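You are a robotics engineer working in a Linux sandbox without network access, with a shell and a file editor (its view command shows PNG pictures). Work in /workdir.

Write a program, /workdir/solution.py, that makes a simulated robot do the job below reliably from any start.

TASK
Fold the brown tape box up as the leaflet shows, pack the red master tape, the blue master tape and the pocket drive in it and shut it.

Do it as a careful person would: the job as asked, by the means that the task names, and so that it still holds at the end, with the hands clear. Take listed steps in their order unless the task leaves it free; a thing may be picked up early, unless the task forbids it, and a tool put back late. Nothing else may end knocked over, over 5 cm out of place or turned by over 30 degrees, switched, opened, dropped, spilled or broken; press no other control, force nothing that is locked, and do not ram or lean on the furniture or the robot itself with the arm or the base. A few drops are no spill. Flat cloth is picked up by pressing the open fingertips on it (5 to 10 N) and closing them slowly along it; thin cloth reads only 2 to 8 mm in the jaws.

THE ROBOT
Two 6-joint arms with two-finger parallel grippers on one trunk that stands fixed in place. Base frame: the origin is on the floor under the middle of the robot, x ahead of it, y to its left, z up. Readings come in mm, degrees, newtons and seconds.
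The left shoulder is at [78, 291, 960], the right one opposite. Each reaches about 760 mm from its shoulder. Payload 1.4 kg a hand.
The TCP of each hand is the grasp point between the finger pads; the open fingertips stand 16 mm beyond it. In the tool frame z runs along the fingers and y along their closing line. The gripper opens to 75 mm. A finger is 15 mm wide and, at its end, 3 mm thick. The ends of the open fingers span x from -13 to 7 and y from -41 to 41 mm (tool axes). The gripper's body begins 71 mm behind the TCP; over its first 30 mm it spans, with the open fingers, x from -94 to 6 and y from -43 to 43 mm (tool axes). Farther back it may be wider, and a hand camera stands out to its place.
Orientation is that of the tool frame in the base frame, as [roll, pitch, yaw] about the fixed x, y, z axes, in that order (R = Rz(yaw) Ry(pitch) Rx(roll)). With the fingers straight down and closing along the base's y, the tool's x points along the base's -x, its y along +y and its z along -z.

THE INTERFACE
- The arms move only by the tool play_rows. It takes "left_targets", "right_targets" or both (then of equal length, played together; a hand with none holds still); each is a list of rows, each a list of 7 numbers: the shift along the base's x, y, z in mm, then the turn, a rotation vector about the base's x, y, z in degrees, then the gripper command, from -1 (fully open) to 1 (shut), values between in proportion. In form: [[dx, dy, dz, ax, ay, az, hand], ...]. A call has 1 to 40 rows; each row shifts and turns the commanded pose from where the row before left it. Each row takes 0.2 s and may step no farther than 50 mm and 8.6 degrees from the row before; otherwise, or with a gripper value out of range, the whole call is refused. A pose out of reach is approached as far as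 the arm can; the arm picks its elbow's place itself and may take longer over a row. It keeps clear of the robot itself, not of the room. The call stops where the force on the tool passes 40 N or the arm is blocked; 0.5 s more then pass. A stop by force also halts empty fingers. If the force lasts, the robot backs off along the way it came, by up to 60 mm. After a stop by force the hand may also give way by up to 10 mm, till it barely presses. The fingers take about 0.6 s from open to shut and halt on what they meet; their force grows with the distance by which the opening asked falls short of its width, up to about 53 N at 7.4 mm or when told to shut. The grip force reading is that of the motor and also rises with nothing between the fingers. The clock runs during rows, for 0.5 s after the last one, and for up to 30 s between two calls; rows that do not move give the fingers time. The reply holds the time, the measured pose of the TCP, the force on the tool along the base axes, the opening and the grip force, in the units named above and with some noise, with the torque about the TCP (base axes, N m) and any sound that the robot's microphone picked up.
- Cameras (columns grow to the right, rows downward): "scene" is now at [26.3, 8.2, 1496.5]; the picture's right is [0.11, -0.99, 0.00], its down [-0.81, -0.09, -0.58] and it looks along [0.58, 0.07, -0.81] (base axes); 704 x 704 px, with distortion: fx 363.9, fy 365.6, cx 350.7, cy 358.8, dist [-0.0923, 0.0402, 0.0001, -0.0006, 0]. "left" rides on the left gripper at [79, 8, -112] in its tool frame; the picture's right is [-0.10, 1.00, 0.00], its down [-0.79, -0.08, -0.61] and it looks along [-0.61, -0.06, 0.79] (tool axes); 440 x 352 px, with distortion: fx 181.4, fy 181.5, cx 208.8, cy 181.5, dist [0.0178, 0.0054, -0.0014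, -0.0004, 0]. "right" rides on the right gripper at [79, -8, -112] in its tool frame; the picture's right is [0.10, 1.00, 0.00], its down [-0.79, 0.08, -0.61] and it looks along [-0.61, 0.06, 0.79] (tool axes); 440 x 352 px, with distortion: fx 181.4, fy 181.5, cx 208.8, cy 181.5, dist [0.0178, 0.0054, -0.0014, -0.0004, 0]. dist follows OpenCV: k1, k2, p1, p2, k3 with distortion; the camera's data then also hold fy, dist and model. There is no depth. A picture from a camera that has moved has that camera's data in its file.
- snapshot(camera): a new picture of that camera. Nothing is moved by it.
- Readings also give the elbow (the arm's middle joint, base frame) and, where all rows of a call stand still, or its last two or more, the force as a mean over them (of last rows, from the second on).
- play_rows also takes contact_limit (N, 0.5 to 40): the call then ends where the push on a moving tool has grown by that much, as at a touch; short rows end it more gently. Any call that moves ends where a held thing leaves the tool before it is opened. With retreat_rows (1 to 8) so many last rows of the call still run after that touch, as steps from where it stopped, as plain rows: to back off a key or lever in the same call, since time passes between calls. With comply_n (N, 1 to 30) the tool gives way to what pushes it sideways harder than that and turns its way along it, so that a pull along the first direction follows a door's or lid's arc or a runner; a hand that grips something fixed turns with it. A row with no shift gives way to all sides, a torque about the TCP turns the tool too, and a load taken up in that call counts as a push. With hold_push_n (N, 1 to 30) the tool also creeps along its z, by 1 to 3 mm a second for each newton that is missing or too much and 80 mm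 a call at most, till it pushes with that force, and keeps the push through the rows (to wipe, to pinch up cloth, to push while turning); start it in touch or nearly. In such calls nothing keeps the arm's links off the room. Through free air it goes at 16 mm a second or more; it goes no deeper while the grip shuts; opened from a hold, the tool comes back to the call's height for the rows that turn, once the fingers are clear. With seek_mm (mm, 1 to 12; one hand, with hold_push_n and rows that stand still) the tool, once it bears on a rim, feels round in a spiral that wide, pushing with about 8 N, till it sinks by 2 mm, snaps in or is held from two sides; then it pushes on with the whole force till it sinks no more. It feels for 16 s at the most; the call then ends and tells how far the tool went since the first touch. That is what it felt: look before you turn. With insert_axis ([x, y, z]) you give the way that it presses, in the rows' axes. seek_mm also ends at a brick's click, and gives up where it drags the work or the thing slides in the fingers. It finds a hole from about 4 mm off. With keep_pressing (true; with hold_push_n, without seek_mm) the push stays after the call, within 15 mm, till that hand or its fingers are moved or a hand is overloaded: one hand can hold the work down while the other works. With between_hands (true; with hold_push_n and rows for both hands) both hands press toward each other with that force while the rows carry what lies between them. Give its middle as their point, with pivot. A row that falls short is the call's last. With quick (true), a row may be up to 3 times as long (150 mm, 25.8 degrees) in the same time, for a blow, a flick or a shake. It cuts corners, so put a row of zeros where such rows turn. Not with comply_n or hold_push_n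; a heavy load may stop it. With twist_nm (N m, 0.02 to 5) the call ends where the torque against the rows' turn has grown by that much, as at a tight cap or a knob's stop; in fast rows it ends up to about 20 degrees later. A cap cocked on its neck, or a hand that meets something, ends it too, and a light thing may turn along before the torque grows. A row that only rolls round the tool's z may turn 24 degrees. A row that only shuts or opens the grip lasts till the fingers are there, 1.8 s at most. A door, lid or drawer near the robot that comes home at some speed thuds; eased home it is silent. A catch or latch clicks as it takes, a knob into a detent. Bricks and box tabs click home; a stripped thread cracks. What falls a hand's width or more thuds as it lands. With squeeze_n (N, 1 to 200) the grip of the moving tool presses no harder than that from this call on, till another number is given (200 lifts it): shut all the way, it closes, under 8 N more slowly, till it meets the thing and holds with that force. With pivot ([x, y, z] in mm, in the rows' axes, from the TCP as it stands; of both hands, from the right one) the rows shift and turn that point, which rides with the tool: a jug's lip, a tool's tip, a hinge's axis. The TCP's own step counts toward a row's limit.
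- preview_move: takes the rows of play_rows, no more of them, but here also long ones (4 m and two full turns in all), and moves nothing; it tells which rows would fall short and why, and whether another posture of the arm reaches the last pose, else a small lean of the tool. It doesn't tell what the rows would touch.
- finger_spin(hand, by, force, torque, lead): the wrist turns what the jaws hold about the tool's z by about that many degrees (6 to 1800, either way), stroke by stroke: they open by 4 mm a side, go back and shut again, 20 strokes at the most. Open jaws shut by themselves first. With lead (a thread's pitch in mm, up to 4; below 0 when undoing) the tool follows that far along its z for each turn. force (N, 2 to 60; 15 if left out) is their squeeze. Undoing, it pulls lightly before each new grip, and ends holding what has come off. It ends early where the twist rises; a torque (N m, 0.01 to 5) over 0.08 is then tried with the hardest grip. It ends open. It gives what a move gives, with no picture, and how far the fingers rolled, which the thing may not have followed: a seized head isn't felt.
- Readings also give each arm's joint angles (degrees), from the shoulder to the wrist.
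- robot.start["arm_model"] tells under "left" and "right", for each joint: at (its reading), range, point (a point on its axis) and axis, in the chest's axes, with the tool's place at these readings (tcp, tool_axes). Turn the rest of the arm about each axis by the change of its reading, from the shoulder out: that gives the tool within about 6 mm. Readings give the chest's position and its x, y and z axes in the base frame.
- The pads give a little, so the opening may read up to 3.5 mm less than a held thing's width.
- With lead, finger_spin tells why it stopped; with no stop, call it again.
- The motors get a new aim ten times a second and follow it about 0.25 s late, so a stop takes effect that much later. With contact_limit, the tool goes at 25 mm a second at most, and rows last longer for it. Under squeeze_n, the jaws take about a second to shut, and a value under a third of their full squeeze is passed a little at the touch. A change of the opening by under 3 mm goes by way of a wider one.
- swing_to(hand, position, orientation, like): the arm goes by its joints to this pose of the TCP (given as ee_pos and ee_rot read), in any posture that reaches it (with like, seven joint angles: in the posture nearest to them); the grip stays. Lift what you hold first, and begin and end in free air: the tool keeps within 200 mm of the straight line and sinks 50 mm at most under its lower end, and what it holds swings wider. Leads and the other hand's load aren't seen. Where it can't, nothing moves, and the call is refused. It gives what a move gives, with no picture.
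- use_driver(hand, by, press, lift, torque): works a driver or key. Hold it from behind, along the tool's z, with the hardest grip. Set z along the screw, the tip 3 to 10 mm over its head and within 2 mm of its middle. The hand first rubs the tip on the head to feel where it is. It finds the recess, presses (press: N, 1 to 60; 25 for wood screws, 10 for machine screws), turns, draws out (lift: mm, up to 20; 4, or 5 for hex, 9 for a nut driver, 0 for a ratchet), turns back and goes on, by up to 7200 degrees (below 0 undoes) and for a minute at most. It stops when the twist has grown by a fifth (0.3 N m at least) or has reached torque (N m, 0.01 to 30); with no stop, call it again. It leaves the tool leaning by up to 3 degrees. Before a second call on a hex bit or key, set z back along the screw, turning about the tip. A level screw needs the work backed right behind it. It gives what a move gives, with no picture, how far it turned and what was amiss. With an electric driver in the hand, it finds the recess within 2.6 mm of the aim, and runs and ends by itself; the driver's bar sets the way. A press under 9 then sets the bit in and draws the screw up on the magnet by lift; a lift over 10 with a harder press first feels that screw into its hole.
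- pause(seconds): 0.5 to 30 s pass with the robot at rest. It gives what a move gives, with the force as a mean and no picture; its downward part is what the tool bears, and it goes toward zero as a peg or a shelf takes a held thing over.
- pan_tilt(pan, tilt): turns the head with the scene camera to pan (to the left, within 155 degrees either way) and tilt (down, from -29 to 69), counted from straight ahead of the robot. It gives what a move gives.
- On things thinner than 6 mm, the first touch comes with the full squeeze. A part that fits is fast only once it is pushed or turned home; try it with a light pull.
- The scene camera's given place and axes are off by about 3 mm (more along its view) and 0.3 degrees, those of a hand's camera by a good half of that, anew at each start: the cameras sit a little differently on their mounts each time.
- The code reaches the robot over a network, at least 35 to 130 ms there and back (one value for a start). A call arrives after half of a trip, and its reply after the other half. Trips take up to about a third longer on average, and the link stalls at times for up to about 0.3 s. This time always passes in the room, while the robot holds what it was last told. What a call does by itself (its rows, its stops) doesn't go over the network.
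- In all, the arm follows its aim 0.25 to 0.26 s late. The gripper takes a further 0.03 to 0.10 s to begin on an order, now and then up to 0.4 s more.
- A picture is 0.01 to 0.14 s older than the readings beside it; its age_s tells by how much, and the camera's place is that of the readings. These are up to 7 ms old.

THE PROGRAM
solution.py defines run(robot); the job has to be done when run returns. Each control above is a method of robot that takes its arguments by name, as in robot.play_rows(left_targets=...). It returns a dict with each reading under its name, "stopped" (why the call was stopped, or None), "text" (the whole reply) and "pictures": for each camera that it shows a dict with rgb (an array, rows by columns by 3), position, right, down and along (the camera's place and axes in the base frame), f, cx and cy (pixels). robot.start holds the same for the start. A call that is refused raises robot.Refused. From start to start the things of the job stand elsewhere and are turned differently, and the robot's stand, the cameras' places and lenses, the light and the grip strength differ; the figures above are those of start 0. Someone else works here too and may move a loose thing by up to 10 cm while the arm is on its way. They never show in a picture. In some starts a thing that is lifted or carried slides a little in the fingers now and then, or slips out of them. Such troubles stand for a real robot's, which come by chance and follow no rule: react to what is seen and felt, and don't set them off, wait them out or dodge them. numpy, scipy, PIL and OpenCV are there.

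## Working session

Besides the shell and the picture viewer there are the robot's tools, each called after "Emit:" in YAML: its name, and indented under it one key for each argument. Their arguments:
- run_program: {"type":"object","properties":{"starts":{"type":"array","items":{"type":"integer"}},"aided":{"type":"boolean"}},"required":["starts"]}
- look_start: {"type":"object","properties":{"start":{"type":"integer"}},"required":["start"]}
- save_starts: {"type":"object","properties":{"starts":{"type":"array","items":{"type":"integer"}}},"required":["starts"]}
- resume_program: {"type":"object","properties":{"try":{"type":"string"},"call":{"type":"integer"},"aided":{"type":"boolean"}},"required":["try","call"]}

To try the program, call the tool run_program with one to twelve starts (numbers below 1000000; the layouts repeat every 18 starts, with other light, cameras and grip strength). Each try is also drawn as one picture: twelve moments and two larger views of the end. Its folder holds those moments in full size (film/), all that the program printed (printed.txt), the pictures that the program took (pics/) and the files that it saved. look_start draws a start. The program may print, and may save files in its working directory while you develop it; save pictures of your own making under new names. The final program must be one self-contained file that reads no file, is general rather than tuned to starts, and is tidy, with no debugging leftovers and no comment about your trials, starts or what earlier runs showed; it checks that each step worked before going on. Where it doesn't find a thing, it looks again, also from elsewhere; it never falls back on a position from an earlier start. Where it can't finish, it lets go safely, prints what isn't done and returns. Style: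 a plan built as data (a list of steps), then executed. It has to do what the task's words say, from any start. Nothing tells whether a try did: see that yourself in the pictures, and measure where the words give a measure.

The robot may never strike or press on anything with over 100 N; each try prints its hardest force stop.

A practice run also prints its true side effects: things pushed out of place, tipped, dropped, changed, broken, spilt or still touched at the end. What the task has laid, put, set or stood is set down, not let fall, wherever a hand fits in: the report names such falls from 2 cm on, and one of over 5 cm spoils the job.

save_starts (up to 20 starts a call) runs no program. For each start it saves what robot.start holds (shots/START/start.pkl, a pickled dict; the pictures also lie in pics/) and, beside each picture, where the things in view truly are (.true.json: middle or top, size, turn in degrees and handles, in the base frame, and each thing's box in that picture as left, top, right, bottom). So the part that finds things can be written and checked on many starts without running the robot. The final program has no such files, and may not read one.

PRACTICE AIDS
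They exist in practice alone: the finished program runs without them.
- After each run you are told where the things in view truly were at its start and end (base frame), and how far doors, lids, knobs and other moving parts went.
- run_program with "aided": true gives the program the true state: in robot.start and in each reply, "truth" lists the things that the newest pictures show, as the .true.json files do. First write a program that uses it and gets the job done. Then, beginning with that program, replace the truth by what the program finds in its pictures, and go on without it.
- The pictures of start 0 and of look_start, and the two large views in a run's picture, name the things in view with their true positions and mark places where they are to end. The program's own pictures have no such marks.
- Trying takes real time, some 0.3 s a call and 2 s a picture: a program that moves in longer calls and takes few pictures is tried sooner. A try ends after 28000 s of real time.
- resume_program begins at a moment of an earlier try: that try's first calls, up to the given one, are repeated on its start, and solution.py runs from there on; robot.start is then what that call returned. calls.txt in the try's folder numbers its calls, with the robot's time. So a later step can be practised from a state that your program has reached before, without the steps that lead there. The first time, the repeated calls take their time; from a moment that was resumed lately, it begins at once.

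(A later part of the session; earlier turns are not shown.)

```bash
cd /workdir && wc -l src/*.py && cat dev/mk.sh && cat src/p1_core.py src/p2_rig.py
```

```text
  193 src/p1_core.py
  247 src/p2_rig.py
   92 src/p3_box.py
  414 src/p4_eyes.py
  166 src/p5_job.py
  299 src/p6_fold.py
  122 src/p7_items.py
   47 src/p8_lid.py
   51 src/p9_plan.py
   72 src/zz_dev.py
 1703 total
#!/bin/bash
# mk.sh 'python overrides'
cd /workdir/src; cat p[0-9]*.py zz_dev.py > ../solution.py; echo "$1" >> ../solution.py; python3 -m py_compile ../solution.py
import copy
import re

import numpy as np
import cv2
from scipy.ndimage import map_coordinates
from scipy.spatial import ConvexHull
from scipy.spatial.transform import Rotation

X, Y, Z = np.eye(3)
HANDS = ("left", "right")


def vec(*values):
    return np.array(values, float)


def unit(v):
    v = np.asarray(v, float)
    return v / (np.linalg.norm(v) + 1e-12)


def turn(rotvec):
    """Rotation matrix of a rotation vector in degrees."""
    return cv2.Rodrigues(np.radians(np.asarray(rotvec, float)))[0]


def turn_of(matrix):
    """Rotation vector, in degrees, of a rotation matrix."""
    return Rotation.from_matrix(matrix).as_rotvec(degrees=True)


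def rx(a):
    return turn(X * a)


def ry(a):
    return turn(Y * a)


def rz(a):
    return turn(Z * a)


def sind(a):
    return np.sin(np.radians(a))


def cosd(a):
    return np.cos(np.radians(a))


def atan2d(y, x):
    return np.degrees(np.arctan2(y, x))


def wrap(a, period=360.0):
    return (a + period / 2) % period - period / 2


DOWN = np.diag([-1.0, 1.0, -1.0])


# ---------------------------------------------------------------- arm kinematics

SHOULDER_OUT, UPPER_ARM, FOREARM, ELBOW_BEND, WRIST = 20.0, 264.0, 252.2, 13.76, 74.0
TCP_FROM_WRIST = vec(44.0, 0, 166.3)
JOINT_LOW = vec(-100, -60, 24, -84.5, 6, -114.5)
JOINT_HIGH = vec(100, 112, 168, 84.5, 174, 114.5)


def side_of(hand):
    return 1.0 if hand == "left" else -1.0


def shoulder(hand):
    return vec(60, 300 * side_of(hand), 960)


def forward(hand, q):
    """TCP, tool axes, and a point and the axis of each joint."""
    s = side_of(hand)
    plane = rz(-s * q[0])
    p2 = shoulder(hand) + plane @ X * SHOULDER_OUT
    along = lambda a: plane @ vec(sind(a), 0, cosd(a))
    p3 = p2 + UPPER_ARM * along(q[1])
    p4 = p3 + FOREARM * along(q[1] + q[2] - ELBOW_BEND)
    pitch = q[1] + q[2] + q[3]
    p5 = p4 + WRIST * along(pitch)
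    wrist = plane @ ry(pitch)
    R = wrist @ rx(s * (90 - q[4])) @ rz(-s * q[5])
    axes = [-s * Z, plane @ Y, plane @ Y, plane @ Y, -s * wrist @ X, -s * R @ Z]
    return p5 + R @ TCP_FROM_WRIST, R, np.array([shoulder(hand), p2, p3, p4, p5, p5]), np.array(axes)


def inverse(hand, p, R):
    """Joint angles for a pose, and by how much (mm or degrees) the pose is beyond the limits."""
    s = side_of(hand)
    w = p - R @ TCP_FROM_WRIST - shoulder(hand)
    azimuth = atan2d(w[1], w[0])
    local = rz(-azimuth) @ R
    pitch = atan2d(local[0, 2], local[2, 2]) % 360
    lean = -np.degrees(np.arcsin(np.clip(local[1, 2], -1, 1)))
    roll = atan2d(local[1, 0], local[1, 1])
    r = np.hypot(w[0], w[1]) - SHOULDER_OUT - WRIST * sind(pitch)
    h = w[2] - WRIST * cosd(pitch)
    d = np.hypot(r, h)
    bend = np.degrees(np.arccos(np.clip((d * d - UPPER_ARM ** 2 - FOREARM ** 2) / (2 * UPPER_ARM * FOREARM), -1, 1)))
    q2 = atan2d(r, h) - atan2d(FOREARM * sind(bend), UPPER_ARM + FOREARM * cosd(bend))
    q3 = bend + ELBOW_BEND
    q = vec(-s * azimuth, q2, q3, wrap(pitch - q2 - q3), 90 - s * lean, -s * roll)
    excess = max(np.max(JOINT_LOW - q), np.max(q - JOINT_HIGH)) + max(0.0, d - UPPER_ARM - FOREARM)
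    return q, excess


def nearest_joints(hand, p, R, point):
    """Joint angles that put a point of the tool at p; its orientation gives way at the limits."""
    q, excess = inverse(hand, p - R @ point, R)
    if excess <= 0:
        return q
    q = np.clip(q, JOINT_LOW, JOINT_HIGH)
    for _ in range(25):
        tcp, now, at, axes = forward(hand, q)
        here = tcp + now @ point
        error = np.r_[p - here, 0.25 * turn_of(R @ now.T)]
        J = np.vstack([np.radians(np.cross(axes, here - at)).T, 0.25 * axes.T])
        free = np.ones(6, bool)
        for _ in range(3):
            step = np.linalg.solve((J * free).T @ (J * free) + 0.02 * np.eye(6), (J * free).T @ error)
            free &= ~(((q <= JOINT_LOW) & (step < 0)) | ((q >= JOINT_HIGH) & (step > 0)))
        step *= free * min(1.0, 10 / (np.abs(step).max() + 1e-9))
        q = np.clip(q + step, JOINT_LOW, JOINT_HIGH)
        if np.abs(step).max() < 0.02:
            break
    return q


def weight_torques(hand, q):
    """Torque of the arm's own weight, in N m, about its three pitch joints."""
    tcp, R, at, axes = forward(hand, q)
    centres = np.array([(at[1] + at[2]) / 2, (at[2] + at[3]) / 2, at[4], tcp + R @ vec(-40, 0, -100)])
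    weights = 9.81e-3 * vec(1.2, 0.9, 0.7, 0.9)
    outward = np.cross(axes[1], Z)
    return vec(*[weights[j:] @ ((centres[j:] - at[j + 1]) @ outward) for j in range(3)])


def bent(hand, q, errors):
    """True joint angles for read ones; errors holds six offsets and three compliances."""
    sag = np.zeros(6)
    sag[1:4] = errors[6:9] * weight_torques(hand, q)
    return q + errors[:6] + sag


def true_pose(hand, q, errors):
    tcp, R, _, _ = forward(hand, bent(hand, q, errors))
    return tcp + errors[9:12], R


def joints_for(hand, p, R, point, errors):
    """Read joint angles at which a point of the tool is truly at p."""
    q = np.clip(inverse(hand, p - R @ point, R)[0], JOINT_LOW, JOINT_HIGH)
    for _ in range(2):
        tcp, axes, _, _ = forward(hand, q)
        true_tcp, true_axes = true_pose(hand, q, errors)
        shift = true_tcp + true_axes @ point - tcp - axes @ point
        q = nearest_joints(hand, p - shift, axes @ true_axes.T @ R, point)
    return q


class Frame:
    """An origin and axes in the base frame."""

    def __init__(self, origin, axes):
        self.origin, self.axes = np.asarray(origin, float), axes

    def at(self, x, y, z=0.0):
        return self.origin + self.axes @ vec(x, y, z)

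    def local(self, points):
        return (points - self.origin) @ self.axes

    def world(self, points):
        return points @ self.axes.T + self.origin

    def seen_from(self, other):
        return Frame(other.local(self.origin), other.axes.T @ self.axes)

    def nudged(self, change):
        """Shifted and turned along its own axes."""
        return Frame(self.at(*change[:3]), self.axes @ turn(change[3:6]))

    def child(self, x, y, yaw):
        return Frame(self.at(x, y), self.axes @ rz(yaw))


# ---------------------------------------------------------------- moving the arms

TABLE = 750.0
OPEN = 75.0
TIP = vec(0, 0, 16)
COMPLIANCE = vec(0.72, 0.72, 0.72, 5.7, 5.7, 5.7)       # degrees per N m
STICTION = vec(0.22, 0.33, 0.33, 0.22, 0.28, 0.3)       # degrees that a joint trails its order
FARTHEST = 96.0                                         # mm that an order may lie beyond the hand
NEAREST = 239.0                                         # the least x to which a low hand is ordered
PARKED = {"left": vec(190, 440, 990), "right": vec(190, -440, 990)}


class Trouble(Exception):
    """A step did not go as planned."""


class Stopped(Trouble):
    """A move ended early; the hands have let go and backed off."""


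def fingertip(side, opening):
    """The inner edge of one fingertip in the tool frame; side is the sign of its y."""
    return vec(0, side * opening / 2, 16)


class Goal:
    """Where a point of the tool is to be, the opening ordered, and the forces to exert.

    The joints are soft, so a force is exerted by ordering them beyond the pose by what it bends them.
    loads lists pairs of a point of the tool and a force along the base axes.
    """

    def __init__(self, place, axes, opening, point=TIP, loads=(), pace=25.0, rows=1):
        self.place, self.axes, self.opening, self.point = np.asarray(place, float), axes, opening, point
        self.force = sum((np.asarray(f, float) for _, f in loads), np.zeros(3))
        self.torque = sum((np.cross(axes @ (at - point), f) for at, f in loads), np.zeros(3))
        self.pace, self.rows = pace, rows

    def but(self, **changes):
        other = copy.copy(self)
        other.__dict__.update(changes)
        return other

    def about(self, point):
        """The same goal, told for another point of the tool."""
        shift = self.axes @ (point - self.point)
        return self.but(place=self.place + shift, point=point, torque=self.torque - np.cross(shift, self.force))

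    def eased(self, rows=3):
        return self.but(force=np.zeros(3), torque=np.zeros(3), rows=rows)

    def toward(self, other, share):
        mixed = {name: getattr(self, name) + share * (getattr(other, name) - getattr(self, name))
                 for name in ("place", "opening", "point", "force", "torque")}
        return other.but(axes=turn(share * turn_of(other.axes @ self.axes.T)) @ self.axes, **mixed)


def bending(hand, q, goal):
    """By how much a goal's loads bend the joints at the angles q."""
    tcp, R, at, axes = forward(hand, q)
    bend = COMPLIANCE * (np.cross(axes, tcp + R @ goal.point - at) @ goal.force + axes @ goal.torque) / 1000
    return bend * min(1.0, FARTHEST / (np.linalg.norm(forward(hand, q + bend)[0] - tcp) + 1e-9))


class Rig:
    """Moves the hands to true poses, given the errors of the arms' readings."""

    def __init__(self, robot):
        self.robot = robot
        self.reading, self.carrying, self.clicks = robot.start, False, 0
        self.errors = {hand: np.zeros(12) for hand in HANDS}
        self.ordered, self.wanted, self.drift, self.offset, self.goal = {}, {}, {}, {}, {}
        for hand in HANDS:
            self.restart(hand, min(OPEN, self.width(hand)))

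    def restart(self, hand, opening):
        """Takes the measured pose for the ordered one."""
        self.ordered[hand] = self.wanted[hand] = self.joints(hand)
        self.drift[hand], self.offset[hand] = np.zeros((2, 6))
        self.goal[hand] = Goal(self.where(hand), self.pose(hand)[1], opening)

    def joints(self, hand):
        return np.array(self.reading[hand + "_joint angles"])[[0, 1, 3, 4, 5, 6]]

    def width(self, hand):
        return self.reading[hand + "_grip_width"]

    def laden(self, hand):
        return self.carrying and hand == "right"

    def force(self, hand):
        return np.array(self.reading[hand + "_contact_force"])

    def pose(self, hand):
        return true_pose(hand, self.joints(hand), self.errors[hand])

    def where(self, hand, point=TIP):
        tcp, axes = self.pose(hand)
        return tcp + axes @ point

    def joints_at(self, hand, goal):
        return joints_for(hand, goal.place, goal.axes, goal.point, self.errors[hand])

    def reaches(self, hand, goal, elbow=0.0):
        """Whether the arm can take a goal's pose with room left in its joints, and more of it in the elbow."""
        q = self.joints_at(hand, goal)
        return bool(np.all(q > JOINT_LOW + 1) and np.all(q < JOINT_HIGH - 1) and q[2] > JOINT_LOW[2] + elbow)

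    def exerts(self, hand, goal):
        """Whether the arm can also be ordered as far beyond a goal as its loads ask, clear of the robot's body."""
        q = self.joints_at(hand, goal)
        order = q + bending(hand, q, goal)
        return (self.reaches(hand, goal, 10) and bool(np.all(order > JOINT_LOW - 2) and np.all(order < JOINT_HIGH + 2))
                and forward(hand, order)[0][0] > NEAREST)

    def order_for(self, hand, goal):
        """The joint angles to order for a goal, allowing for its loads and for friction."""
        q = self.joints_at(hand, goal)
        self.drift[hand] = np.clip(self.drift[hand] + (q - self.wanted[hand]) / 0.6, -1, 1)
        self.wanted[hand] = q
        order = q + bending(hand, q, goal) + STICTION * self.drift[hand] + self.offset[hand]
        return np.clip(order, JOINT_LOW - 0.3, JOINT_HIGH + 0.3)

    def line(self, hand, goals):
        """Goals, one a row, along straight lines through the given ones."""
        steps, last = [], self.goal[hand]
        for goal in goals:
            if np.abs(goal.point - last.point)[[0, 2]].max() > 0.1:
                last = last.about(goal.point)
            turned = np.linalg.norm(turn_of(goal.axes @ last.axes.T))
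            moved = np.linalg.norm(goal.place - last.place)
            count = int(np.ceil(max(goal.rows, moved / goal.pace, turned / min(7.0, goal.pace / 2.5)) - 1e-6))
            steps += [last.toward(goal, i / count) for i in range(1, count + 1)]
            last = goal
        return steps

    def swing(self, hand, goal, height):
        """Goals that rise to a height over the table, turn the wrist the way that it can, and sink to a goal."""
        start = self.goal[hand].eased(1).about(goal.point)
        ends = [g.but(place=vec(*g.place[:2], max(g.place[2], TABLE + height)), pace=40.0) for g in (start, goal)]
        first, last = (self.joints_at(hand, g) for g in ends)
        count = int(np.ceil(max(1, np.linalg.norm(ends[1].place - ends[0].place) / 40, np.abs(last - first)[3:].max() / 7)))
        across = [ends[0].toward(ends[1], i / count).but(
            axes=true_pose(hand, first + (last - first) * i / count, self.errors[hand])[1], pace=45.0, rows=1)
            for i in range(1, count + 1)]
        return ends[:1] * int(ends[0].place[2] > start.place[2] + 1) + across + [goal]

    def orders_for(self, steps):
        """For each row that takes the hands through their steps together: its step, and each hand's joint angles and opening."""
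        rows = []
        for i in range(max(map(len, steps.values()))):
            before, parts = dict(self.ordered), 1
            for hand in steps:
                self.goal[hand] = steps[hand][min(i, len(steps[hand]) - 1)]
                self.ordered[hand] = self.order_for(hand, self.goal[hand])
                (a, A), (b, B) = (forward(hand, q[hand])[:2] for q in (before, self.ordered))
                parts = max(parts, int(np.ceil(max(np.linalg.norm(b - a) / 48, np.linalg.norm(turn_of(B @ A.T)) / 8.3))))
            rows += [(i, {hand: (before[hand] + (self.ordered[hand] - before[hand]) * part / parts, self.goal[hand].opening)
                          for hand in steps}) for part in range(1, parts + 1)]
        return rows

    def play(self, steps, squeeze):
        """Plays steps; after an early end it gives the reason and the steps that are left."""
        poses = {hand: forward(hand, self.ordered[hand])[:2] for hand in steps}
        rows = self.orders_for(steps)
        for first in range(0, len(rows), 40):
            chunk, options = rows[first:first + 40], {} if squeeze is None else {"squeeze_n": squeeze}
            for _, orders in chunk:
                for hand, (q, opening) in orders.items():
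                    (a, A), (b, B) = poses[hand], forward(hand, q)[:2]
                    grip, poses[hand] = np.clip(1 - 2 * opening / OPEN, -1, 1), (b, B)
                    options.setdefault(hand + "_targets", []).append(np.r_[b - a, turn_of(B @ A.T), grip].tolist())
            self.reading = self.robot.play_rows(**options)
            self.clicks += str(self.reading.get("heard")).count("click")
            why = self.reading["stopped"] or next((text for key, text in self.reading.items() if "reach" in key and text), None)
            if why:
                number = re.search(r"row (\d+)", str(why))
                step, orders = chunk[min(int(number[1]), len(chunk)) - 1 if number else 0]
                self.ordered.update({hand: self.joints(hand) for hand in HANDS} if self.reading["stopped"] else
                                    {hand: q for hand, (q, _) in orders.items()})
                return str(why), {hand: steps.get(hand, [])[step:] or [self.goal[hand]] for hand in HANDS}
        return None, None

    def move(self, squeeze=None, **ways):
        """Takes the hands through their lists of goals, together.

        Card that leaves the jaws is no reason to stop, and a hand that presses on something is meant to be blocked.
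        """
        steps = {hand: self.line(hand, goals) for hand, goals in ways.items()}
        for _ in range(4):
            why, steps = self.play(steps, squeeze)
            if not why:
                return
            pressing = any(np.linalg.norm(left[0].force) > 8 for left in steps.values())
            say('  (%s)' % why[30:60].strip())  # DEV
            if "blocked" in why and pressing:
                if max(map(len, steps.values())) == 1:
                    return
            elif self.carrying or "left the tool" not in why:
                break
        self.back_off()
        raise Stopped("a move was stopped: " + why)

    def back_off(self):
        """Lets go of the box, about the lower fingertip, draws the hands back and orders their poses anew."""
        for hand in HANDS:
            if self.where(hand)[2] < TABLE + 62:
                axes, width, wide = self.pose(hand)[1], self.width(hand), self.width(hand) > 11
                lower, opening = -np.sign(axes[2, 1]), OPEN if wide else 26
                here = Goal(self.where(hand, fingertip(lower, width)), axes, 0 if self.laden(hand) else width, fingertip(lower, width))
                loose = here if self.laden(hand) else here.but(opening=opening, point=fingertip(lower, opening))
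                back = loose.but(place=here.place + 66 * (Z if wide else unit(Z - 2 * axes[:, 2])), pace=14.0)
                self.goal[hand] = here
                self.play({hand: self.line(hand, [loose.but(rows=5), back, back.but(rows=2)])}, 200)
        for hand in HANDS:
            q = np.clip(self.joints(hand), JOINT_LOW + 3, JOINT_HIGH - 3)
            tcp, axes, _, _ = forward(hand, q)
            tcp = vec(max(tcp[0], NEAREST + 6), tcp[1], tcp[2] + 8)
            try:
                self.reading = self.robot.swing_to(hand=hand, position=tcp.tolist(), like=np.insert(q, 2, 0).tolist(),
                                                   orientation=Rotation.from_matrix(axes).as_euler("xyz", degrees=True).tolist())
                q = inverse(hand, tcp, axes)[0]
            except self.robot.Refused:
                q = self.ordered[hand]
            self.restart(hand, self.goal[hand].opening)
            self.ordered[hand] = q

    def go(self, hand, *goals, squeeze=None):
        self.move(squeeze, **{hand: goals})

    def aim(self, hand, *goals, squeeze=None):
        """Goes through goals in free air, then adds to the coming orders what the joints trail by."""
        self.go(hand, *goals, squeeze=squeeze)
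        say('  aim', hand[0], (self.goal[hand].place - self.where(hand, self.goal[hand].point)).round()) if AIMS else 0  # DEV
        self.offset[hand] = np.clip(self.offset[hand] + self.wanted[hand] - self.joints(hand), -1.2, 1.2)

    def travel(self, height=90.0, **goals):
        self.offset.update({hand: np.zeros(6) for hand in goals})
        self.move(200, **{hand: self.swing(hand, goal, height) for hand, goal in goals.items()})

    def wait(self, seconds):
        self.reading = self.robot.pause(seconds=seconds)

    def park(self, *hands):
        self.travel(130.0, **{hand: Goal(PARKED[hand], DOWN, OPEN) for hand in hands})
```

```bash
cd /workdir && cat src/p3_box.py src/p4_eyes.py
```

```text
# ---------------------------------------------------------------- the box

CARD = 3.0


def mirrored(half):
    return half + [(-x, y) for x, y in half[::-1]]


def box_panels():
    """For each panel of the flat blank: its parent, a point and the axis of its crease, and its outline.

    The box's x runs across it, away from the robot; its y runs from the front wall to the lid.
    """
    panels = {}

    def add(name, parent, pivot, axis, outline):
        panels[name] = (parent, vec(*pivot, 0), vec(*axis, 0), np.array([(x, y, 0.0) for x, y in outline]))

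    add("base", None, (0, 0), (1, 0), mirrored([(91.5, -97), (91.5, 96)]))
    add("front wall", "base", (0, -97), (-1, 0), mirrored([(93, -148), (93, -97)]))
    add("wall top", "front wall", (0, -148), (-1, 0), mirrored([(90, -154.5), (90, -148)]))
    add("inner wall", "wall top", (0, -154.5), (-1, 0),
        mirrored([(32, -204.5), (33, -207.5), (67, -207.5), (68, -204.5), (87, -204.5), (89.5, -154.5)]))
    add("back wall", "base", (0, 96), (1, 0), mirrored([(92, 96), (92, 147)]))
    add("lid", "back wall", (0, 147), (1, 0), mirrored([(87.5, 147), (87.5, 331)]))
    add("flap", "lid", (0, 331), (1, 0), mirrored([(82, 331), (71, 371)]))
    for s, name in ((1, "far"), (-1, "near")):
        def sided(outline):
            return [(s * x, y) for x, y in outline][::s]
        add(name + " side", "base", (s * 91.5, 0), (0, -s), sided([(91.5, -93.5), (143, -93.5), (143, 93), (91.5, 93)]))
        add(name + " front ear", name + " side", (0, -93.5), (-1, 0),
            sided([(94.5, -154), (131.5, -154), (141.5, -134), (141.5, -93.5), (94.5, -93.5)]))
        add(name + " back ear", name + " side", (0, 93), (1, 0),
            sided([(94.5, 93), (141.1, 93), (141.1, 131.5), (131.3, 151), (94.5, 151)]))
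        add(name + " wing", "lid", (s * 86.5, 0), (0, -s),
            sided([(86.5, 151), (104, 160), (119, 178), (130, 199), (130, 306), (86.5, 323)]))
    return panels


PANELS = box_panels()
CREASES = [name for name in PANELS if name != "base"]


def placed_panels(angles):
    """The frame of each panel's middle plane in the box's frame, for the angles of the creases."""
    frames = {"base": Frame(Z * CARD / 2, np.eye(3))}
    for name, angle in zip(CREASES, angles):
        parent, pivot, axis, _ = PANELS[name]
        bend, above = turn(axis * angle), frames[parent]
        frames[name] = Frame(above.origin + above.axes @ (pivot - bend @ pivot), above.axes @ bend)
    return frames


def rim_points(name, step=6.0):
    """Points along a panel's outline, its direction at each, and whether they lie on the panel's crease."""
    parent, pivot, axis, outline = PANELS[name]
    points, directions = [], []
    for a, b in zip(outline, np.roll(outline, -1, 0)):
        length = np.linalg.norm(b - a)
        count = int(length / step)
        points += [a + (b - a) * (i + 0.5) / count for i in range(count)]
        directions += [(b - a) / length] * count
    return np.array(points), np.array(directions), np.linalg.norm(np.cross(points - pivot, axis), axis=1) < 0.1 * bool(parent)


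def slab(name):
    """The planes that bound a panel, without its tabs."""
    corners = np.maximum(PANELS[name][3], vec(-999, -204.5, 0))
    return np.unique(ConvexHull(np.vstack([corners + Z * CARD / 2, corners - Z * CARD / 2])).equations.round(6), axis=0)


RIMS = {name: rim_points(name) for name in PANELS}
SLABS = {name: slab(name) for name in PANELS}


def first_met(frames, eye, points):
    """The index of the first panel that the ray from an eye through each point meets; one past the last for none."""
    depths = np.full((len(frames) + 1, len(points)), 1e6)
    for depth, (name, frame) in zip(depths, frames.items()):
        planes = SLABS[name]
        rate = (points - eye) @ frame.axes @ planes[:, :3].T + 1e-9
        crossing = -(planes[:, :3] @ frame.local(eye) + planes[:, 3]) / rate
        enter, leave = np.where(rate < 0, crossing, 0).max(1), np.where(rate > 0, crossing, np.inf).min(1)
        depth[:] = np.where(enter < leave, enter, np.inf)
    return depths.argmin(0)


def on_table(pose):
    return Frame(vec(*pose[:2], TABLE), rz(pose[2]))


# ---------------------------------------------------------------- seeing

def gripper_parts(opening, laden):
    """Corners, in the tool frame, of convex pieces that cover a gripper and what it holds."""
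    parts = [[(x, y, z) for x in (-94, 8) for y in (-49, 49) for z in (-69, -108)],
             [(x, y, z) for x in (-78, -10) for y in (-34, 34) for z in (-100, -160)]]
    if laden:
        parts.append([(x, y, z) for x in (-58, 58) for y in (-32, 32) for z in (4, 25)])
    for s in (1, -1):
        levels = ((-6, 3, 4, 17), (-27, 4, 10, -10), (-78, 7, 26, -75))
        parts.append([(x, s * (opening / 2 + y), z) for low, high, thick, z in levels for x in (low, high) for y in (-1, thick)])
    return [np.array(part, float) for part in parts]


CUBE = np.array([(x, y, z) for x in (-1, 1) for y in (-1, 1) for z in (-1, 1)], float)


class View:
    """A picture, with the arms' readings at its time."""

    def __init__(self, camera, picture, rig):
        self.camera, self.picture = camera, picture
        self.rgb = picture["rgb"].astype(np.float32)
        self.joints = {hand: rig.joints(hand) for hand in HANDS}
        self.openings = {hand: rig.width(hand) for hand in HANDS}
        self.laden = {hand: rig.laden(hand) for hand in HANDS}
        u, _, vt = np.linalg.svd(np.stack([picture[name] for name in ("right", "down", "along")], 1))
        self.given = Frame(picture["position"], u @ vt)
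        self.brown = cv2.GaussianBlur(self.rgb[..., 0] - 0.55 * self.rgb[..., 2], (0, 0), 0.7)
        self.green = cv2.GaussianBlur(0.6 * self.rgb[..., 1], (0, 0), 0.7)
        self.light = cv2.GaussianBlur(self.rgb[..., 0], (0, 0), 2.0) + 25

    def pixels(self, points):
        """Where points, given in the camera's frame, show."""
        p = self.picture
        depth = np.maximum(points[..., 2], 8.0)
        x, y = points[..., 0] / depth, points[..., 1] / depth
        k1, k2, p1, p2, _ = p["dist"]
        r = np.minimum(x * x + y * y, 2.5)
        scale = 1 + k1 * r + k2 * r * r
        return np.stack([p["f"] * (x * scale + 2 * p1 * x * y + p2 * (r + 2 * x * x)) + p["cx"],
                         p["fy"] * (y * scale + p1 * (r + 2 * y * y) + 2 * p2 * x * y) + p["cy"]], -1)

    def blank_mask(self):
        return np.zeros(self.rgb.shape[:2], np.uint8)

    def paint(self, mask, points):
        """Fills the convex hull of points, given in the camera's frame."""
        points = points[points[:, 2] > 8]
        if len(points) > 2:
            hull = cv2.convexHull(np.round(np.clip(self.pixels(points), -4000, 4000) * 4).astype(np.int32))
            cv2.fillConvexPoly(mask, hull, 1, shift=2)


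def sample(image, pixels, order=1, outside=0.0):
    return map_coordinates(image, [pixels[..., 1], pixels[..., 0]], order=order, cval=outside)


class Outline:
    """Points on the box's edges in a view, for a camera pose in the box's frame and the creases' angles.

    Edges show where card ends, and where a standing panel borders on a level one, which is lit better.
    Their normals point away from the brighter side.
    """

    def __init__(self, view, camera, angles, hidden):
        self.view, self.hidden, frames, found = view, hidden, placed_panels(angles), []
        facing = [np.sign(frame.local(camera.origin)[2]) for frame in frames.values()]
        lit = np.array([side * frame.axes[2, 2] for side, frame in zip(facing, frames.values())] + [0.0])
        for index, (name, frame) in enumerate(frames.items()):
            points, directions, on_crease = RIMS[name]
            across = np.cross(directions, points - frame.local(camera.origin)) * -facing[index]
            across /= np.linalg.norm(across, axis=1)[:, None]
            outward = np.sign(across[:, 2])
            outer_face = np.where(outward * frame.axes[2, 2] < -0.7, -outward, outward)
            for inner, face in [(0, outer_face), (1, np.full(len(points), facing[index]))][:1 + int(lit[index] < 0.5)]:
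                shift = np.outer(face, Z) + np.cross(Z, directions) * (on_crease & (face > 0))[:, None]
                found.append(np.column_stack([np.tile((index, inner), (len(points), 1)), points + shift * CARD / 2, directions, across]))
        found = np.vstack(found)
        self.panel, self.inner, self.points, self.directions = found[:, 0].astype(int), found[:, 1] > 0, found[:, 2:5], found[:, 5:8]
        places, across = self.in_box(angles, self.points), self.in_box(angles, found[:, 8:], 0)
        self.at, depth = view.pixels(camera.local(places)), camera.local(places)[:, 2]
        along, beside = (view.pixels(camera.local(places + step)) - self.at for step in (self.in_box(angles, self.directions, 0), across))
        scale = np.linalg.norm(along, axis=1) + 1e-9
        self.normals = along[:, ::-1] * vec(1, -1) / scale[:, None]
        pixels_per_mm = (beside * self.normals).sum(1) + 1e-9
        self.normals *= (np.sign(pixels_per_mm) * (1 - 2 * self.inner))[:, None]
        self.weights = np.minimum(1.0, 1.5 * scale)
        keep = (depth > 40) & (scale > 0.1)
        for reach in (-3.0, 3.0):
            keep &= sample(hidden, self.at + reach * self.normals, 0, 1) == 0
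        for reach in (3.0, 5.0, -2.0):
            met = first_met(frames, camera.origin, (places + across * (reach / np.abs(pixels_per_mm))[:, None])[keep])
            if reach > 0:
                keep[keep] = np.where(self.inner[keep], lit[met] > 0.9, met == len(frames))
            else:
                keep[keep] = ~self.inner[keep] | (met == self.panel[keep])
        for name in ("panel", "inner", "points", "directions", "at", "normals", "weights"):
            setattr(self, name, getattr(self, name)[keep])

    def in_box(self, angles, vectors, are_points=1):
        frames = list(placed_panels(angles).values())
        axes, origins = np.array([f.axes for f in frames]), np.array([f.origin for f in frames])
        return np.einsum("nij,nj->ni", axes[self.panel], vectors) + are_points * origins[self.panel]

    def pixels(self, camera, angles):
        return self.view.pixels(camera.local(self.in_box(angles, self.points)))

    def profiles(self, reach):
        """How sharp an edge there is, from 0 to 1, at each half pixel along each point's normal."""
        offsets = np.arange(-reach - 1, reach + 1.1, 0.5)
        pixels = self.at[:, None] + self.normals[:, None] * offsets[:, None]
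        level = np.where(self.inner[:, None], sample(self.view.green, pixels), sample(self.view.brown, pixels))
        clear = sample(self.hidden, pixels, 0, 1) == 0
        drop = (level[:, :-4] - level[:, 4:]) * clear[:, :-4] * clear[:, 4:]
        return offsets[2:-2], drop, np.tanh(np.maximum(drop, 0) / (0.16 * sample(self.view.light, pixels[:, 2:-2], outside=25)))

    def edges(self, reach):
        """For each point, how far along its normal the nearest edge lies, and how much that counts."""
        offsets, drop, sharp = self.profiles(reach + 1)
        peak = np.clip((np.maximum(drop, 0) * np.exp(-0.5 * (offsets / reach) ** 2)).argmax(1), 1, len(offsets) - 2)
        before, best, after = (drop[np.arange(len(peak)), peak + k] for k in (-1, 0, 1))
        between = np.clip(0.5 * (before - after) / np.minimum(before - 2 * best + after, -1e-6), -1, 1)
        return offsets[peak] + 0.5 * between, self.weights * sharp[np.arange(len(peak)), peak] ** 2

    def crosswise(self, angles):
        """For each point, how much its edge runs across the box rather than along it."""
        return np.clip(2 - 2 * self.in_box(angles, self.directions, 0)[:, 1] ** 2, 0, 1)

    def support(self, reach=1.5):
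        """For each point, how well the picture shows an edge there."""
        return self.profiles(reach)[2].max(1) if len(self.at) else np.zeros(0)


ITEMS = {"pocket drive": (96.0, 50.0), "red tape": (80.0, 58.0), "blue tape": (80.0, 58.0)}
THICK = 16.0
MAT_DEPTH = 320.0

POSE, ANGLES = slice(0, 3), slice(3, 17)
ARM = {"left": slice(17, 29), "right": slice(29, 41)}
MOUNT = {"left": slice(41, 47), "right": slice(47, 53), "scene": slice(53, 59)}
STATES, UNKNOWNS = 59, 21
ARM_SPREAD = vec(1.0, 1.0, 1.2, 2.5, 2.0, 2.0, 0.08, 0.15, 0.4, 14, 10, 8)


class Eyes:
    """A Kalman filter over the box's pose, its creases, and the errors of the arms and cameras."""

    def __init__(self, rig):
        self.rig, self.state, spread = rig, np.zeros(STATES), np.full(STATES, 0.02)
        for hand in HANDS:
            self.state[ARM[hand]][6:9] = 0.03, 0.25, 0.5
            spread[ARM[hand]] = ARM_SPREAD
            spread[MOUNT[hand]] = 1.3, 1.3, 1.8, 0.17, 0.17, 0.17
            rig.errors[hand] = self.state[ARM[hand]]
        spread[MOUNT["scene"]] = 2.5, 2.5, 3.5, 0.25, 0.25, 0.25
        self.covariance = np.diag(spread ** 2)
        self.random = np.random.default_rng(0)

    @property
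    def pose(self):
        return self.state[POSE].copy()

    @property
    def box(self):
        return on_table(self.pose)

    def angle(self, crease):
        return self.state[ANGLES][CREASES.index(crease)]

    def expect(self, index, value, spread):
        self.state[index] = value
        self.covariance[index, :] = self.covariance[:, index] = 0
        self.covariance[index, index] = spread ** 2

    def folded(self, crease, angle, spread=3.0):
        self.expect(ANGLES.start + CREASES.index(crease), angle, spread)

    def moved(self, pose=None, spread=4.0):
        """The box was touched, or put at a pose."""
        if pose is not None:
            self.state[POSE] = pose
        self.covariance[POSE, POSE] += np.diag(vec(spread, spread, spread / 3) ** 2)

    def doubt(self, amount, camera):
        """Lets the box's pose and its folded creases drift by some share of their range, and a camera's arm a little."""
        self.moved(spread=12 * amount)
        self.covariance[ANGLES, ANGLES] += np.diag((np.abs(self.state[ANGLES]) > 2) * (7 * amount) ** 2)
        if camera in HANDS:
            self.covariance[ARM[camera], ARM[camera]] += np.diag((0.04 * ARM_SPREAD) ** 2)

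    def take(self, camera):
        self.rig.wait(0.5)
        return View(camera, self.rig.robot.snapshot(camera=camera)["pictures"][camera], self.rig)

    def camera(self, view, state=None):
        """Where a view's camera truly is."""
        state = self.state if state is None else state
        frame = view.given
        if view.camera in HANDS:
            q = view.joints[view.camera]
            read, true = Frame(*forward(view.camera, q)[:2]), Frame(*true_pose(view.camera, q, state[ARM[view.camera]]))
            mount = frame.seen_from(read)
            frame = Frame(true.at(*mount.origin), true.axes @ mount.axes)
        return frame.nudged(state[MOUNT[view.camera]])

    def hidden(self, view):
        """The part of a view that the robot itself covers."""
        mask, camera = view.blank_mask(), self.camera(view)
        if view.camera == "scene":
            view.paint(mask, camera.local(np.array([(x, y, 960) for x in (-40, 130) for y in np.linspace(-360, 360, 7)])))
        for hand in HANDS:
            errors = self.state[ARM[hand]]
            tcp, axes, joints, _ = forward(hand, bent(hand, view.joints[hand], errors))
            tool = Frame(tcp + errors[9:12], axes).seen_from(camera)
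            parts = gripper_parts(view.openings[hand], view.laden[hand])
            if hand != view.camera:
                parts.append(np.vstack([vec(85, 0, -118) + 28 * CUBE, vec(-10, 0, -135) + 14 * CUBE]))
                for a, b, radius in zip(joints[1:4], joints[2:5], (48, 42, 42)):
                    ends = camera.local(np.array([a, b]) + errors[9:12])
                    view.paint(mask, np.vstack([end + radius * CUBE for end in np.linspace(*ends, 4)]))
            for part in parts:
                view.paint(mask, tool.world(part))
        return cv2.dilate(mask, np.ones((5, 5), np.uint8))

    def outline(self, view, angles=None):
        return Outline(view, self.camera(view).seen_from(self.box), self.state[ANGLES] if angles is None else angles,
                       self.hidden(view))

    def fit(self, view, guesses=({},)):
        """Fits the box's silhouette to a view, for each guess at the angles of creases; says whether the box was found."""
        hidden, trials, before = self.hidden(view), [], (self.state.copy(), self.covariance.copy())
        for guess in guesses:
            for crease, angle in guess.items():
                self.folded(crease, angle, 7.0)
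            trials.append(self.trial(view, hidden))
            self.state[:], self.covariance = before[0], before[1].copy()
        _, state, covariance = max(trials, key=lambda trial: trial[0])
        if state is None:
            return False
        self.state[:], self.covariance = state, covariance
        return True

    def trial(self, view, hidden):
        """The score of the best silhouette near the expected one, and the filter's state and covariance with it."""
        failure = -np.inf, None, None
        seen = lambda state: self.camera(view, state).seen_from(on_table(state[POSE]))
        camera, angles = seen(self.state), self.state[ANGLES].copy()
        # The unknowns: a nudge of the camera, changes of the angles, and how far blur shifts all edges.
        link = np.zeros((UNKNOWNS, STATES))
        for i, step in enumerate(0.01 * np.eye(STATES)):
            other = seen(self.state + step).seen_from(camera)
            link[:6, i] = np.r_[other.origin, turn_of(other.axes)] / 0.01
        link[6:-1, ANGLES] = np.eye(len(CREASES))
        jitter = vec(0.6, 0.6, 0.6, 0.25, 0.25, 0.25) * (0.25 if view.camera == "scene" else 1.0)
        prior = link @ self.covariance @ link.T + np.diag(np.r_[jitter, np.zeros(len(CREASES)), 0.4] ** 2)
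        firmness, change = np.linalg.inv(prior), np.zeros(UNKNOWNS)
        for reach in (None, 6.0, 4.0, 2.5, 2.0):
            outline = Outline(view, camera.nudged(change), angles + change[6:-1], hidden)
            if len(outline.at) < 25:
                return failure
            shift = lambda c: ((outline.pixels(camera.nudged(c), angles + c[6:-1]) - outline.at) * outline.normals).sum(1) + c[-1]
            slopes = np.stack([(shift(change + 0.05 * e) - change[-1]) / 0.05 for e in np.eye(UNKNOWNS)], 1)
            if reach is None:
                change = self.search(outline, slopes, prior)
                continue
            edge, trust = outline.edges(reach)
            step = np.zeros(UNKNOWNS)
            for _ in range(6):
                weights = 0.6 * trust / (1 + ((edge - change[-1] - slopes @ step) / (0.35 * reach)) ** 2) ** 2
                information = slopes.T @ (slopes * weights[:, None]) + firmness
                step = np.linalg.solve(information, slopes.T @ (weights * (edge - change[-1])) - firmness @ change)
            change = change + step
        support, surprise = outline.support(), change @ firmness @ change
        crosswise = outline.crosswise(angles + change[6:-1])
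        shares = [(share @ support + 2) / (share.sum() + 2) for share in outline.weights * np.array([crosswise, 1 - crosswise])]
        self.last = shares, surprise, len(support)  # DEV
        if min(shares) < 0.45 or np.mean(shares) < 0.55 or surprise > 80:
            return failure
        gain = self.covariance @ link.T @ firmness
        return (outline.weights @ (support - 0.45) - 0.1 * surprise, self.state + gain @ change,
                self.covariance - gain @ (prior - np.linalg.inv(information)) @ gain.T)

    def search(self, outline, slopes, prior):
        """The change, among those that the prior allows, that lays the most points on edges."""
        reach = float(np.clip(np.ceil(3 * np.sqrt(np.einsum("ij,jk,ik->i", slopes, prior, slopes)).max()), 4, 45))
        offsets, _, sharp = outline.profiles(reach)
        root, middle, spread = np.linalg.cholesky(prior), np.zeros(UNKNOWNS), 1.3 * np.eye(UNKNOWNS)
        for blur in np.geomspace(reach / 6, 0.8, 7):
            soft = cv2.GaussianBlur(cv2.dilate(sharp, np.ones((1, 2 * int(blur) + 1))), (0, 1), 2 * blur) * outline.weights[:, None]
            trials = middle + self.random.normal(size=(1200, UNKNOWNS)) @ spread.T
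            index = np.clip(np.round((trials @ (slopes @ root).T - offsets[0]) * 2), 0, len(offsets) - 1).astype(int)
            scores = soft[np.arange(len(soft)), index].sum(1) - 0.3 * (trials ** 2).sum(1)
            best = trials[np.argsort(-scores)[:60]]
            middle, spread = best.mean(0), np.linalg.cholesky(1.3 * np.cov(best.T) + 1e-4 * np.eye(UNKNOWNS))
        return root @ middle

    def overhead(self, view, image, frame, count, pitch, height):
        """An image of a view, redrawn as from above at a height, count cells to each side of a frame's origin."""
        line = pitch * np.arange(-count, count + 1, dtype=np.float32)
        plane = frame.seen_from(self.camera(view))
        origin, axes = plane.at(0, 0, height).astype(np.float32), plane.axes.astype(np.float32)
        pixels = view.pixels(origin + line[:, None, None] * axes[:, 0] + line[:, None] * axes[:, 1]).astype(np.float32)
        return cv2.remap(image, pixels, None, cv2.INTER_LINEAR)

    def match(self, view, names, centre, reach, pitch, yaws):
        """For each named item, the scores and the poses of its best matches near a centre."""
        image = np.dstack([np.log(view.rgb + 20), 1 - self.hidden(view)]).astype(np.float32)
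        cells, margin = int(reach / pitch), int(64 / pitch)
        line, best = pitch * np.arange(-cells - margin, cells + margin + 1), {name: [] for name in names}
        size = lambda length: 2 * int(length / pitch / 2) + 1
        step = max(1, int(round((2.5 if view.camera == "scene" else 1.5) / pitch)))

        def at(plane, x, y):
            i, j = (margin + int(round(d / pitch)) for d in (x, y))
            return plane[i:i + 2 * cells + 1, j:j + 2 * cells + 1]
        for yaw in yaws:
            frame = on_table((*centre, yaw))
            eye = frame.local(self.camera(view).origin)
            foot, top = (self.overhead(view, image, frame, cells + margin, pitch, height) for height in (0, THICK))
            edges = {}
            for axis in (0, 1):
                sharp = []
                for plane in (foot, top):
                    smooth = cv2.blur(plane, (size(20), 1) if axis == 0 else (1, size(20)))
                    ahead, behind = np.roll(smooth, step, axis), np.roll(smooth, -step, axis)
                    change = cv2.transform(cv2.absdiff(ahead, behind), np.array([[1, 1, 1, 0]], np.float32))
                    sharp.append(np.where(ahead[..., 3] + behind[..., 3] > 1.9, change / (change + 0.25), 0.3))
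                for sign in (1, -1):
                    faces_eye = np.expand_dims(sign * (eye[axis] - line) > 0, 1 - axis)
                    edges[axis, sign] = np.where(faces_eye, *sharp)
            patch = cv2.blur(top, (size(12), size(50)))
            label, body = at(patch, 0, 14), at(patch, 0, -14)
            lighter = (label[..., :3].sum(-1) > body[..., :3].sum(-1))[..., None]
            label, body = np.where(lighter, label, body), np.where(lighter, body, label)
            tint = body[..., 0] - body[..., 1] - label[..., 0] + label[..., 1]
            strip = cv2.blur(top[..., 1], (size(4), size(32)))
            lettering = np.minimum(at(strip, 0, 10), at(strip, 0, -10)) - at(strip, 0, 0)
            glare = at(cv2.blur((top[..., 1] > np.log(250)).astype(np.float32), (size(40), size(80))), 0, 0) > 0.15
            lettering = np.maximum(lettering, np.where(glare, 0.03, -0.01))
            colours = {"pocket drive": np.minimum(0.03 + 2 * lettering, label[..., 2] - np.log(72)),
                       "red tape": np.minimum(tint, body[..., 0] - body[..., 1] - 0.2),
                       "blue tape": np.minimum(0.1 - tint, body[..., 2] - body[..., 0] - 0.2)}
            x, y = (line[margin:-margin] + (frame.origin @ frame.axes)[axis] for axis in (0, 1))
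            unlikely = np.maximum(0.8 - np.minimum(label[..., 3], body[..., 3]), 0) + np.maximum(np.hypot(x[:, None], y) - 780, 0) / 300
            for name in names:
                sides = []
                for (axis, sign), edge in edges.items():
                    out, along = ITEMS[name][axis] / 2, ITEMS[name][1 - axis] / 2 - 12
                    spots = np.linspace(-along, along, 2 + 2 * axis)
                    sides.append(sum(at(edge, *(sign * out, spot)[::1 - 2 * axis]) - 0.5 * at(edge, *(sign * (out + 10), spot)[::1 - 2 * axis])
                                     for spot in spots) / len(spots))
                score = (sum(sides) / 4 + np.minimum.reduce(sides)) / 2 + 2 * np.minimum(colours[name] - 0.15, 0) - unlikely
                for _ in range(3):
                    cell = np.array(np.unravel_index(score.argmax(), score.shape))
                    best[name].append((float(score.max()), vec(*frame.at(*(pitch * (cell - cells)))[:2], yaw)))
                    score = cv2.circle(score, (int(cell[1]), int(cell[0])), int(40 / pitch), -9.0, -1)
        return {name: sorted(found, key=lambda match: -match[0]) for name, found in best.items()}

    def refine(self, view, name, pose, reach=16.0):
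        """The score and the pose of an item's best match near a place."""
        _, pose = self.match(view, [name], pose[:2], reach, 1.5, np.arange(0, 180, 3.0))[name][0]
        return self.match(view, [name], pose[:2], 5.0, 1.0, pose[2] + np.arange(-3, 3.1, 1.0))[name][0]

    def items(self, view, names, known, misled):
        """The scores and poses of the named items in a view of the desk, given where they were and where they proved not to be."""
        matches, found = self.match(view, names, vec(500, -170), 380, 2.5, np.arange(0, 180, 6.0)), {}
        near = lambda pose, places, reach: any(np.linalg.norm(pose[:2] - place[:2]) < reach for place in places)
        for name in sorted(names, key=lambda name: "tape" not in name):
            def merit(match):
                score, pose = match
                return (score + 0.1 * near(pose, [known[name]] if name in known else [], 20) - 0.2 * near(pose, misled[name], 20)
                        - near(pose, [other for _, other in found.values()], 46))
            found[name] = self.refine(view, name, max(matches[name], key=merit)[1])
        return found

    def locate(self, view, guesses):
        """Searches the whole desk for the box, as it is now folded."""
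        middle, cells, pitch, margin = vec(440, 130), 75, 4.0, 110
        image = self.overhead(view, np.dstack([view.brown, view.light, 1 - self.hidden(view)]), on_table((*middle, 0)),
                              cells + margin, pitch, CARD)
        brown, clear = cv2.GaussianBlur(image[..., 0], (0, 0), 1.0), cv2.erode(image[..., 2], np.ones((5, 5)))
        slope = np.stack(np.gradient(brown), -1) * (clear / (0.05 * image[..., 1] + 1e-3))[..., None]
        ways = [np.tanh(-slope @ vec(cosd(a), sind(a))).astype(np.float32) for a in range(0, 360, 15)]
        camera, best = self.camera(view), (-np.inf, None)
        rows = columns = 2 * cells + 1
        for yaw in np.arange(-60, 61, 2.0):
            box = on_table((*middle, yaw))
            outline = Outline(view, camera.seen_from(box), self.state[ANGLES], view.blank_mask())
            rays = box.world(outline.in_box(self.state[ANGLES], outline.points)[~outline.inner]) - camera.origin
            spots = camera.origin + rays * (TABLE + CARD - camera.origin[2]) / rays[:, 2:]
            planes = np.cross(camera.axes[:, :2] @ (outline.normals[~outline.inner, ::-1] * vec(-1, 1)).T, rays.T, axis=0).T
            score = np.zeros((rows, columns), np.float32)
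            for (i, j), plane in zip(np.round((spots - box.origin)[:, :2] / pitch).astype(int) + margin, planes):
                score += ways[int(round(atan2d(plane[1], plane[0]) / 15)) % 24][i:i + rows, j:j + columns]
            if score.max() / len(spots) > best[0]:
                cell = np.array(np.unravel_index(score.argmax(), score.shape))
                best = score.max() / len(spots), (*(middle + pitch * (cell - cells)), yaw)
        if np.any(np.abs(best[1] - self.pose) > (10, 10, 4)):
            for index, (value, spread) in enumerate(zip(best[1], (8.0, 8.0, 3.0))):
                self.expect(index, value, spread)
        return self.fit(view, guesses)

    def desk_edge(self, view):
        """The x of the desk's near edge, from the two long edges of the mat that lies along it."""
        middle, cells, pitch = 440.0, 160, 2.5
        image = self.overhead(view, np.dstack([np.log(view.rgb[..., 2] + 20), 1 - self.hidden(view)]),
                              on_table((middle, -150, 0)), cells, pitch, 0)
        rise = (np.tanh(2 * (image[4:, :, 0] - image[:-4, :, 0])) * (image[4:, :, 1] * image[:-4, :, 1] > 0.9)).sum(1)
        depth = int(MAT_DEPTH / pitch)
        both = rise[depth:] + 0.5 * cv2.dilate(rise, np.ones((7, 1))).ravel()[:-depth]
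        return middle + pitch * (both.argmax() + 2 - cells)
```

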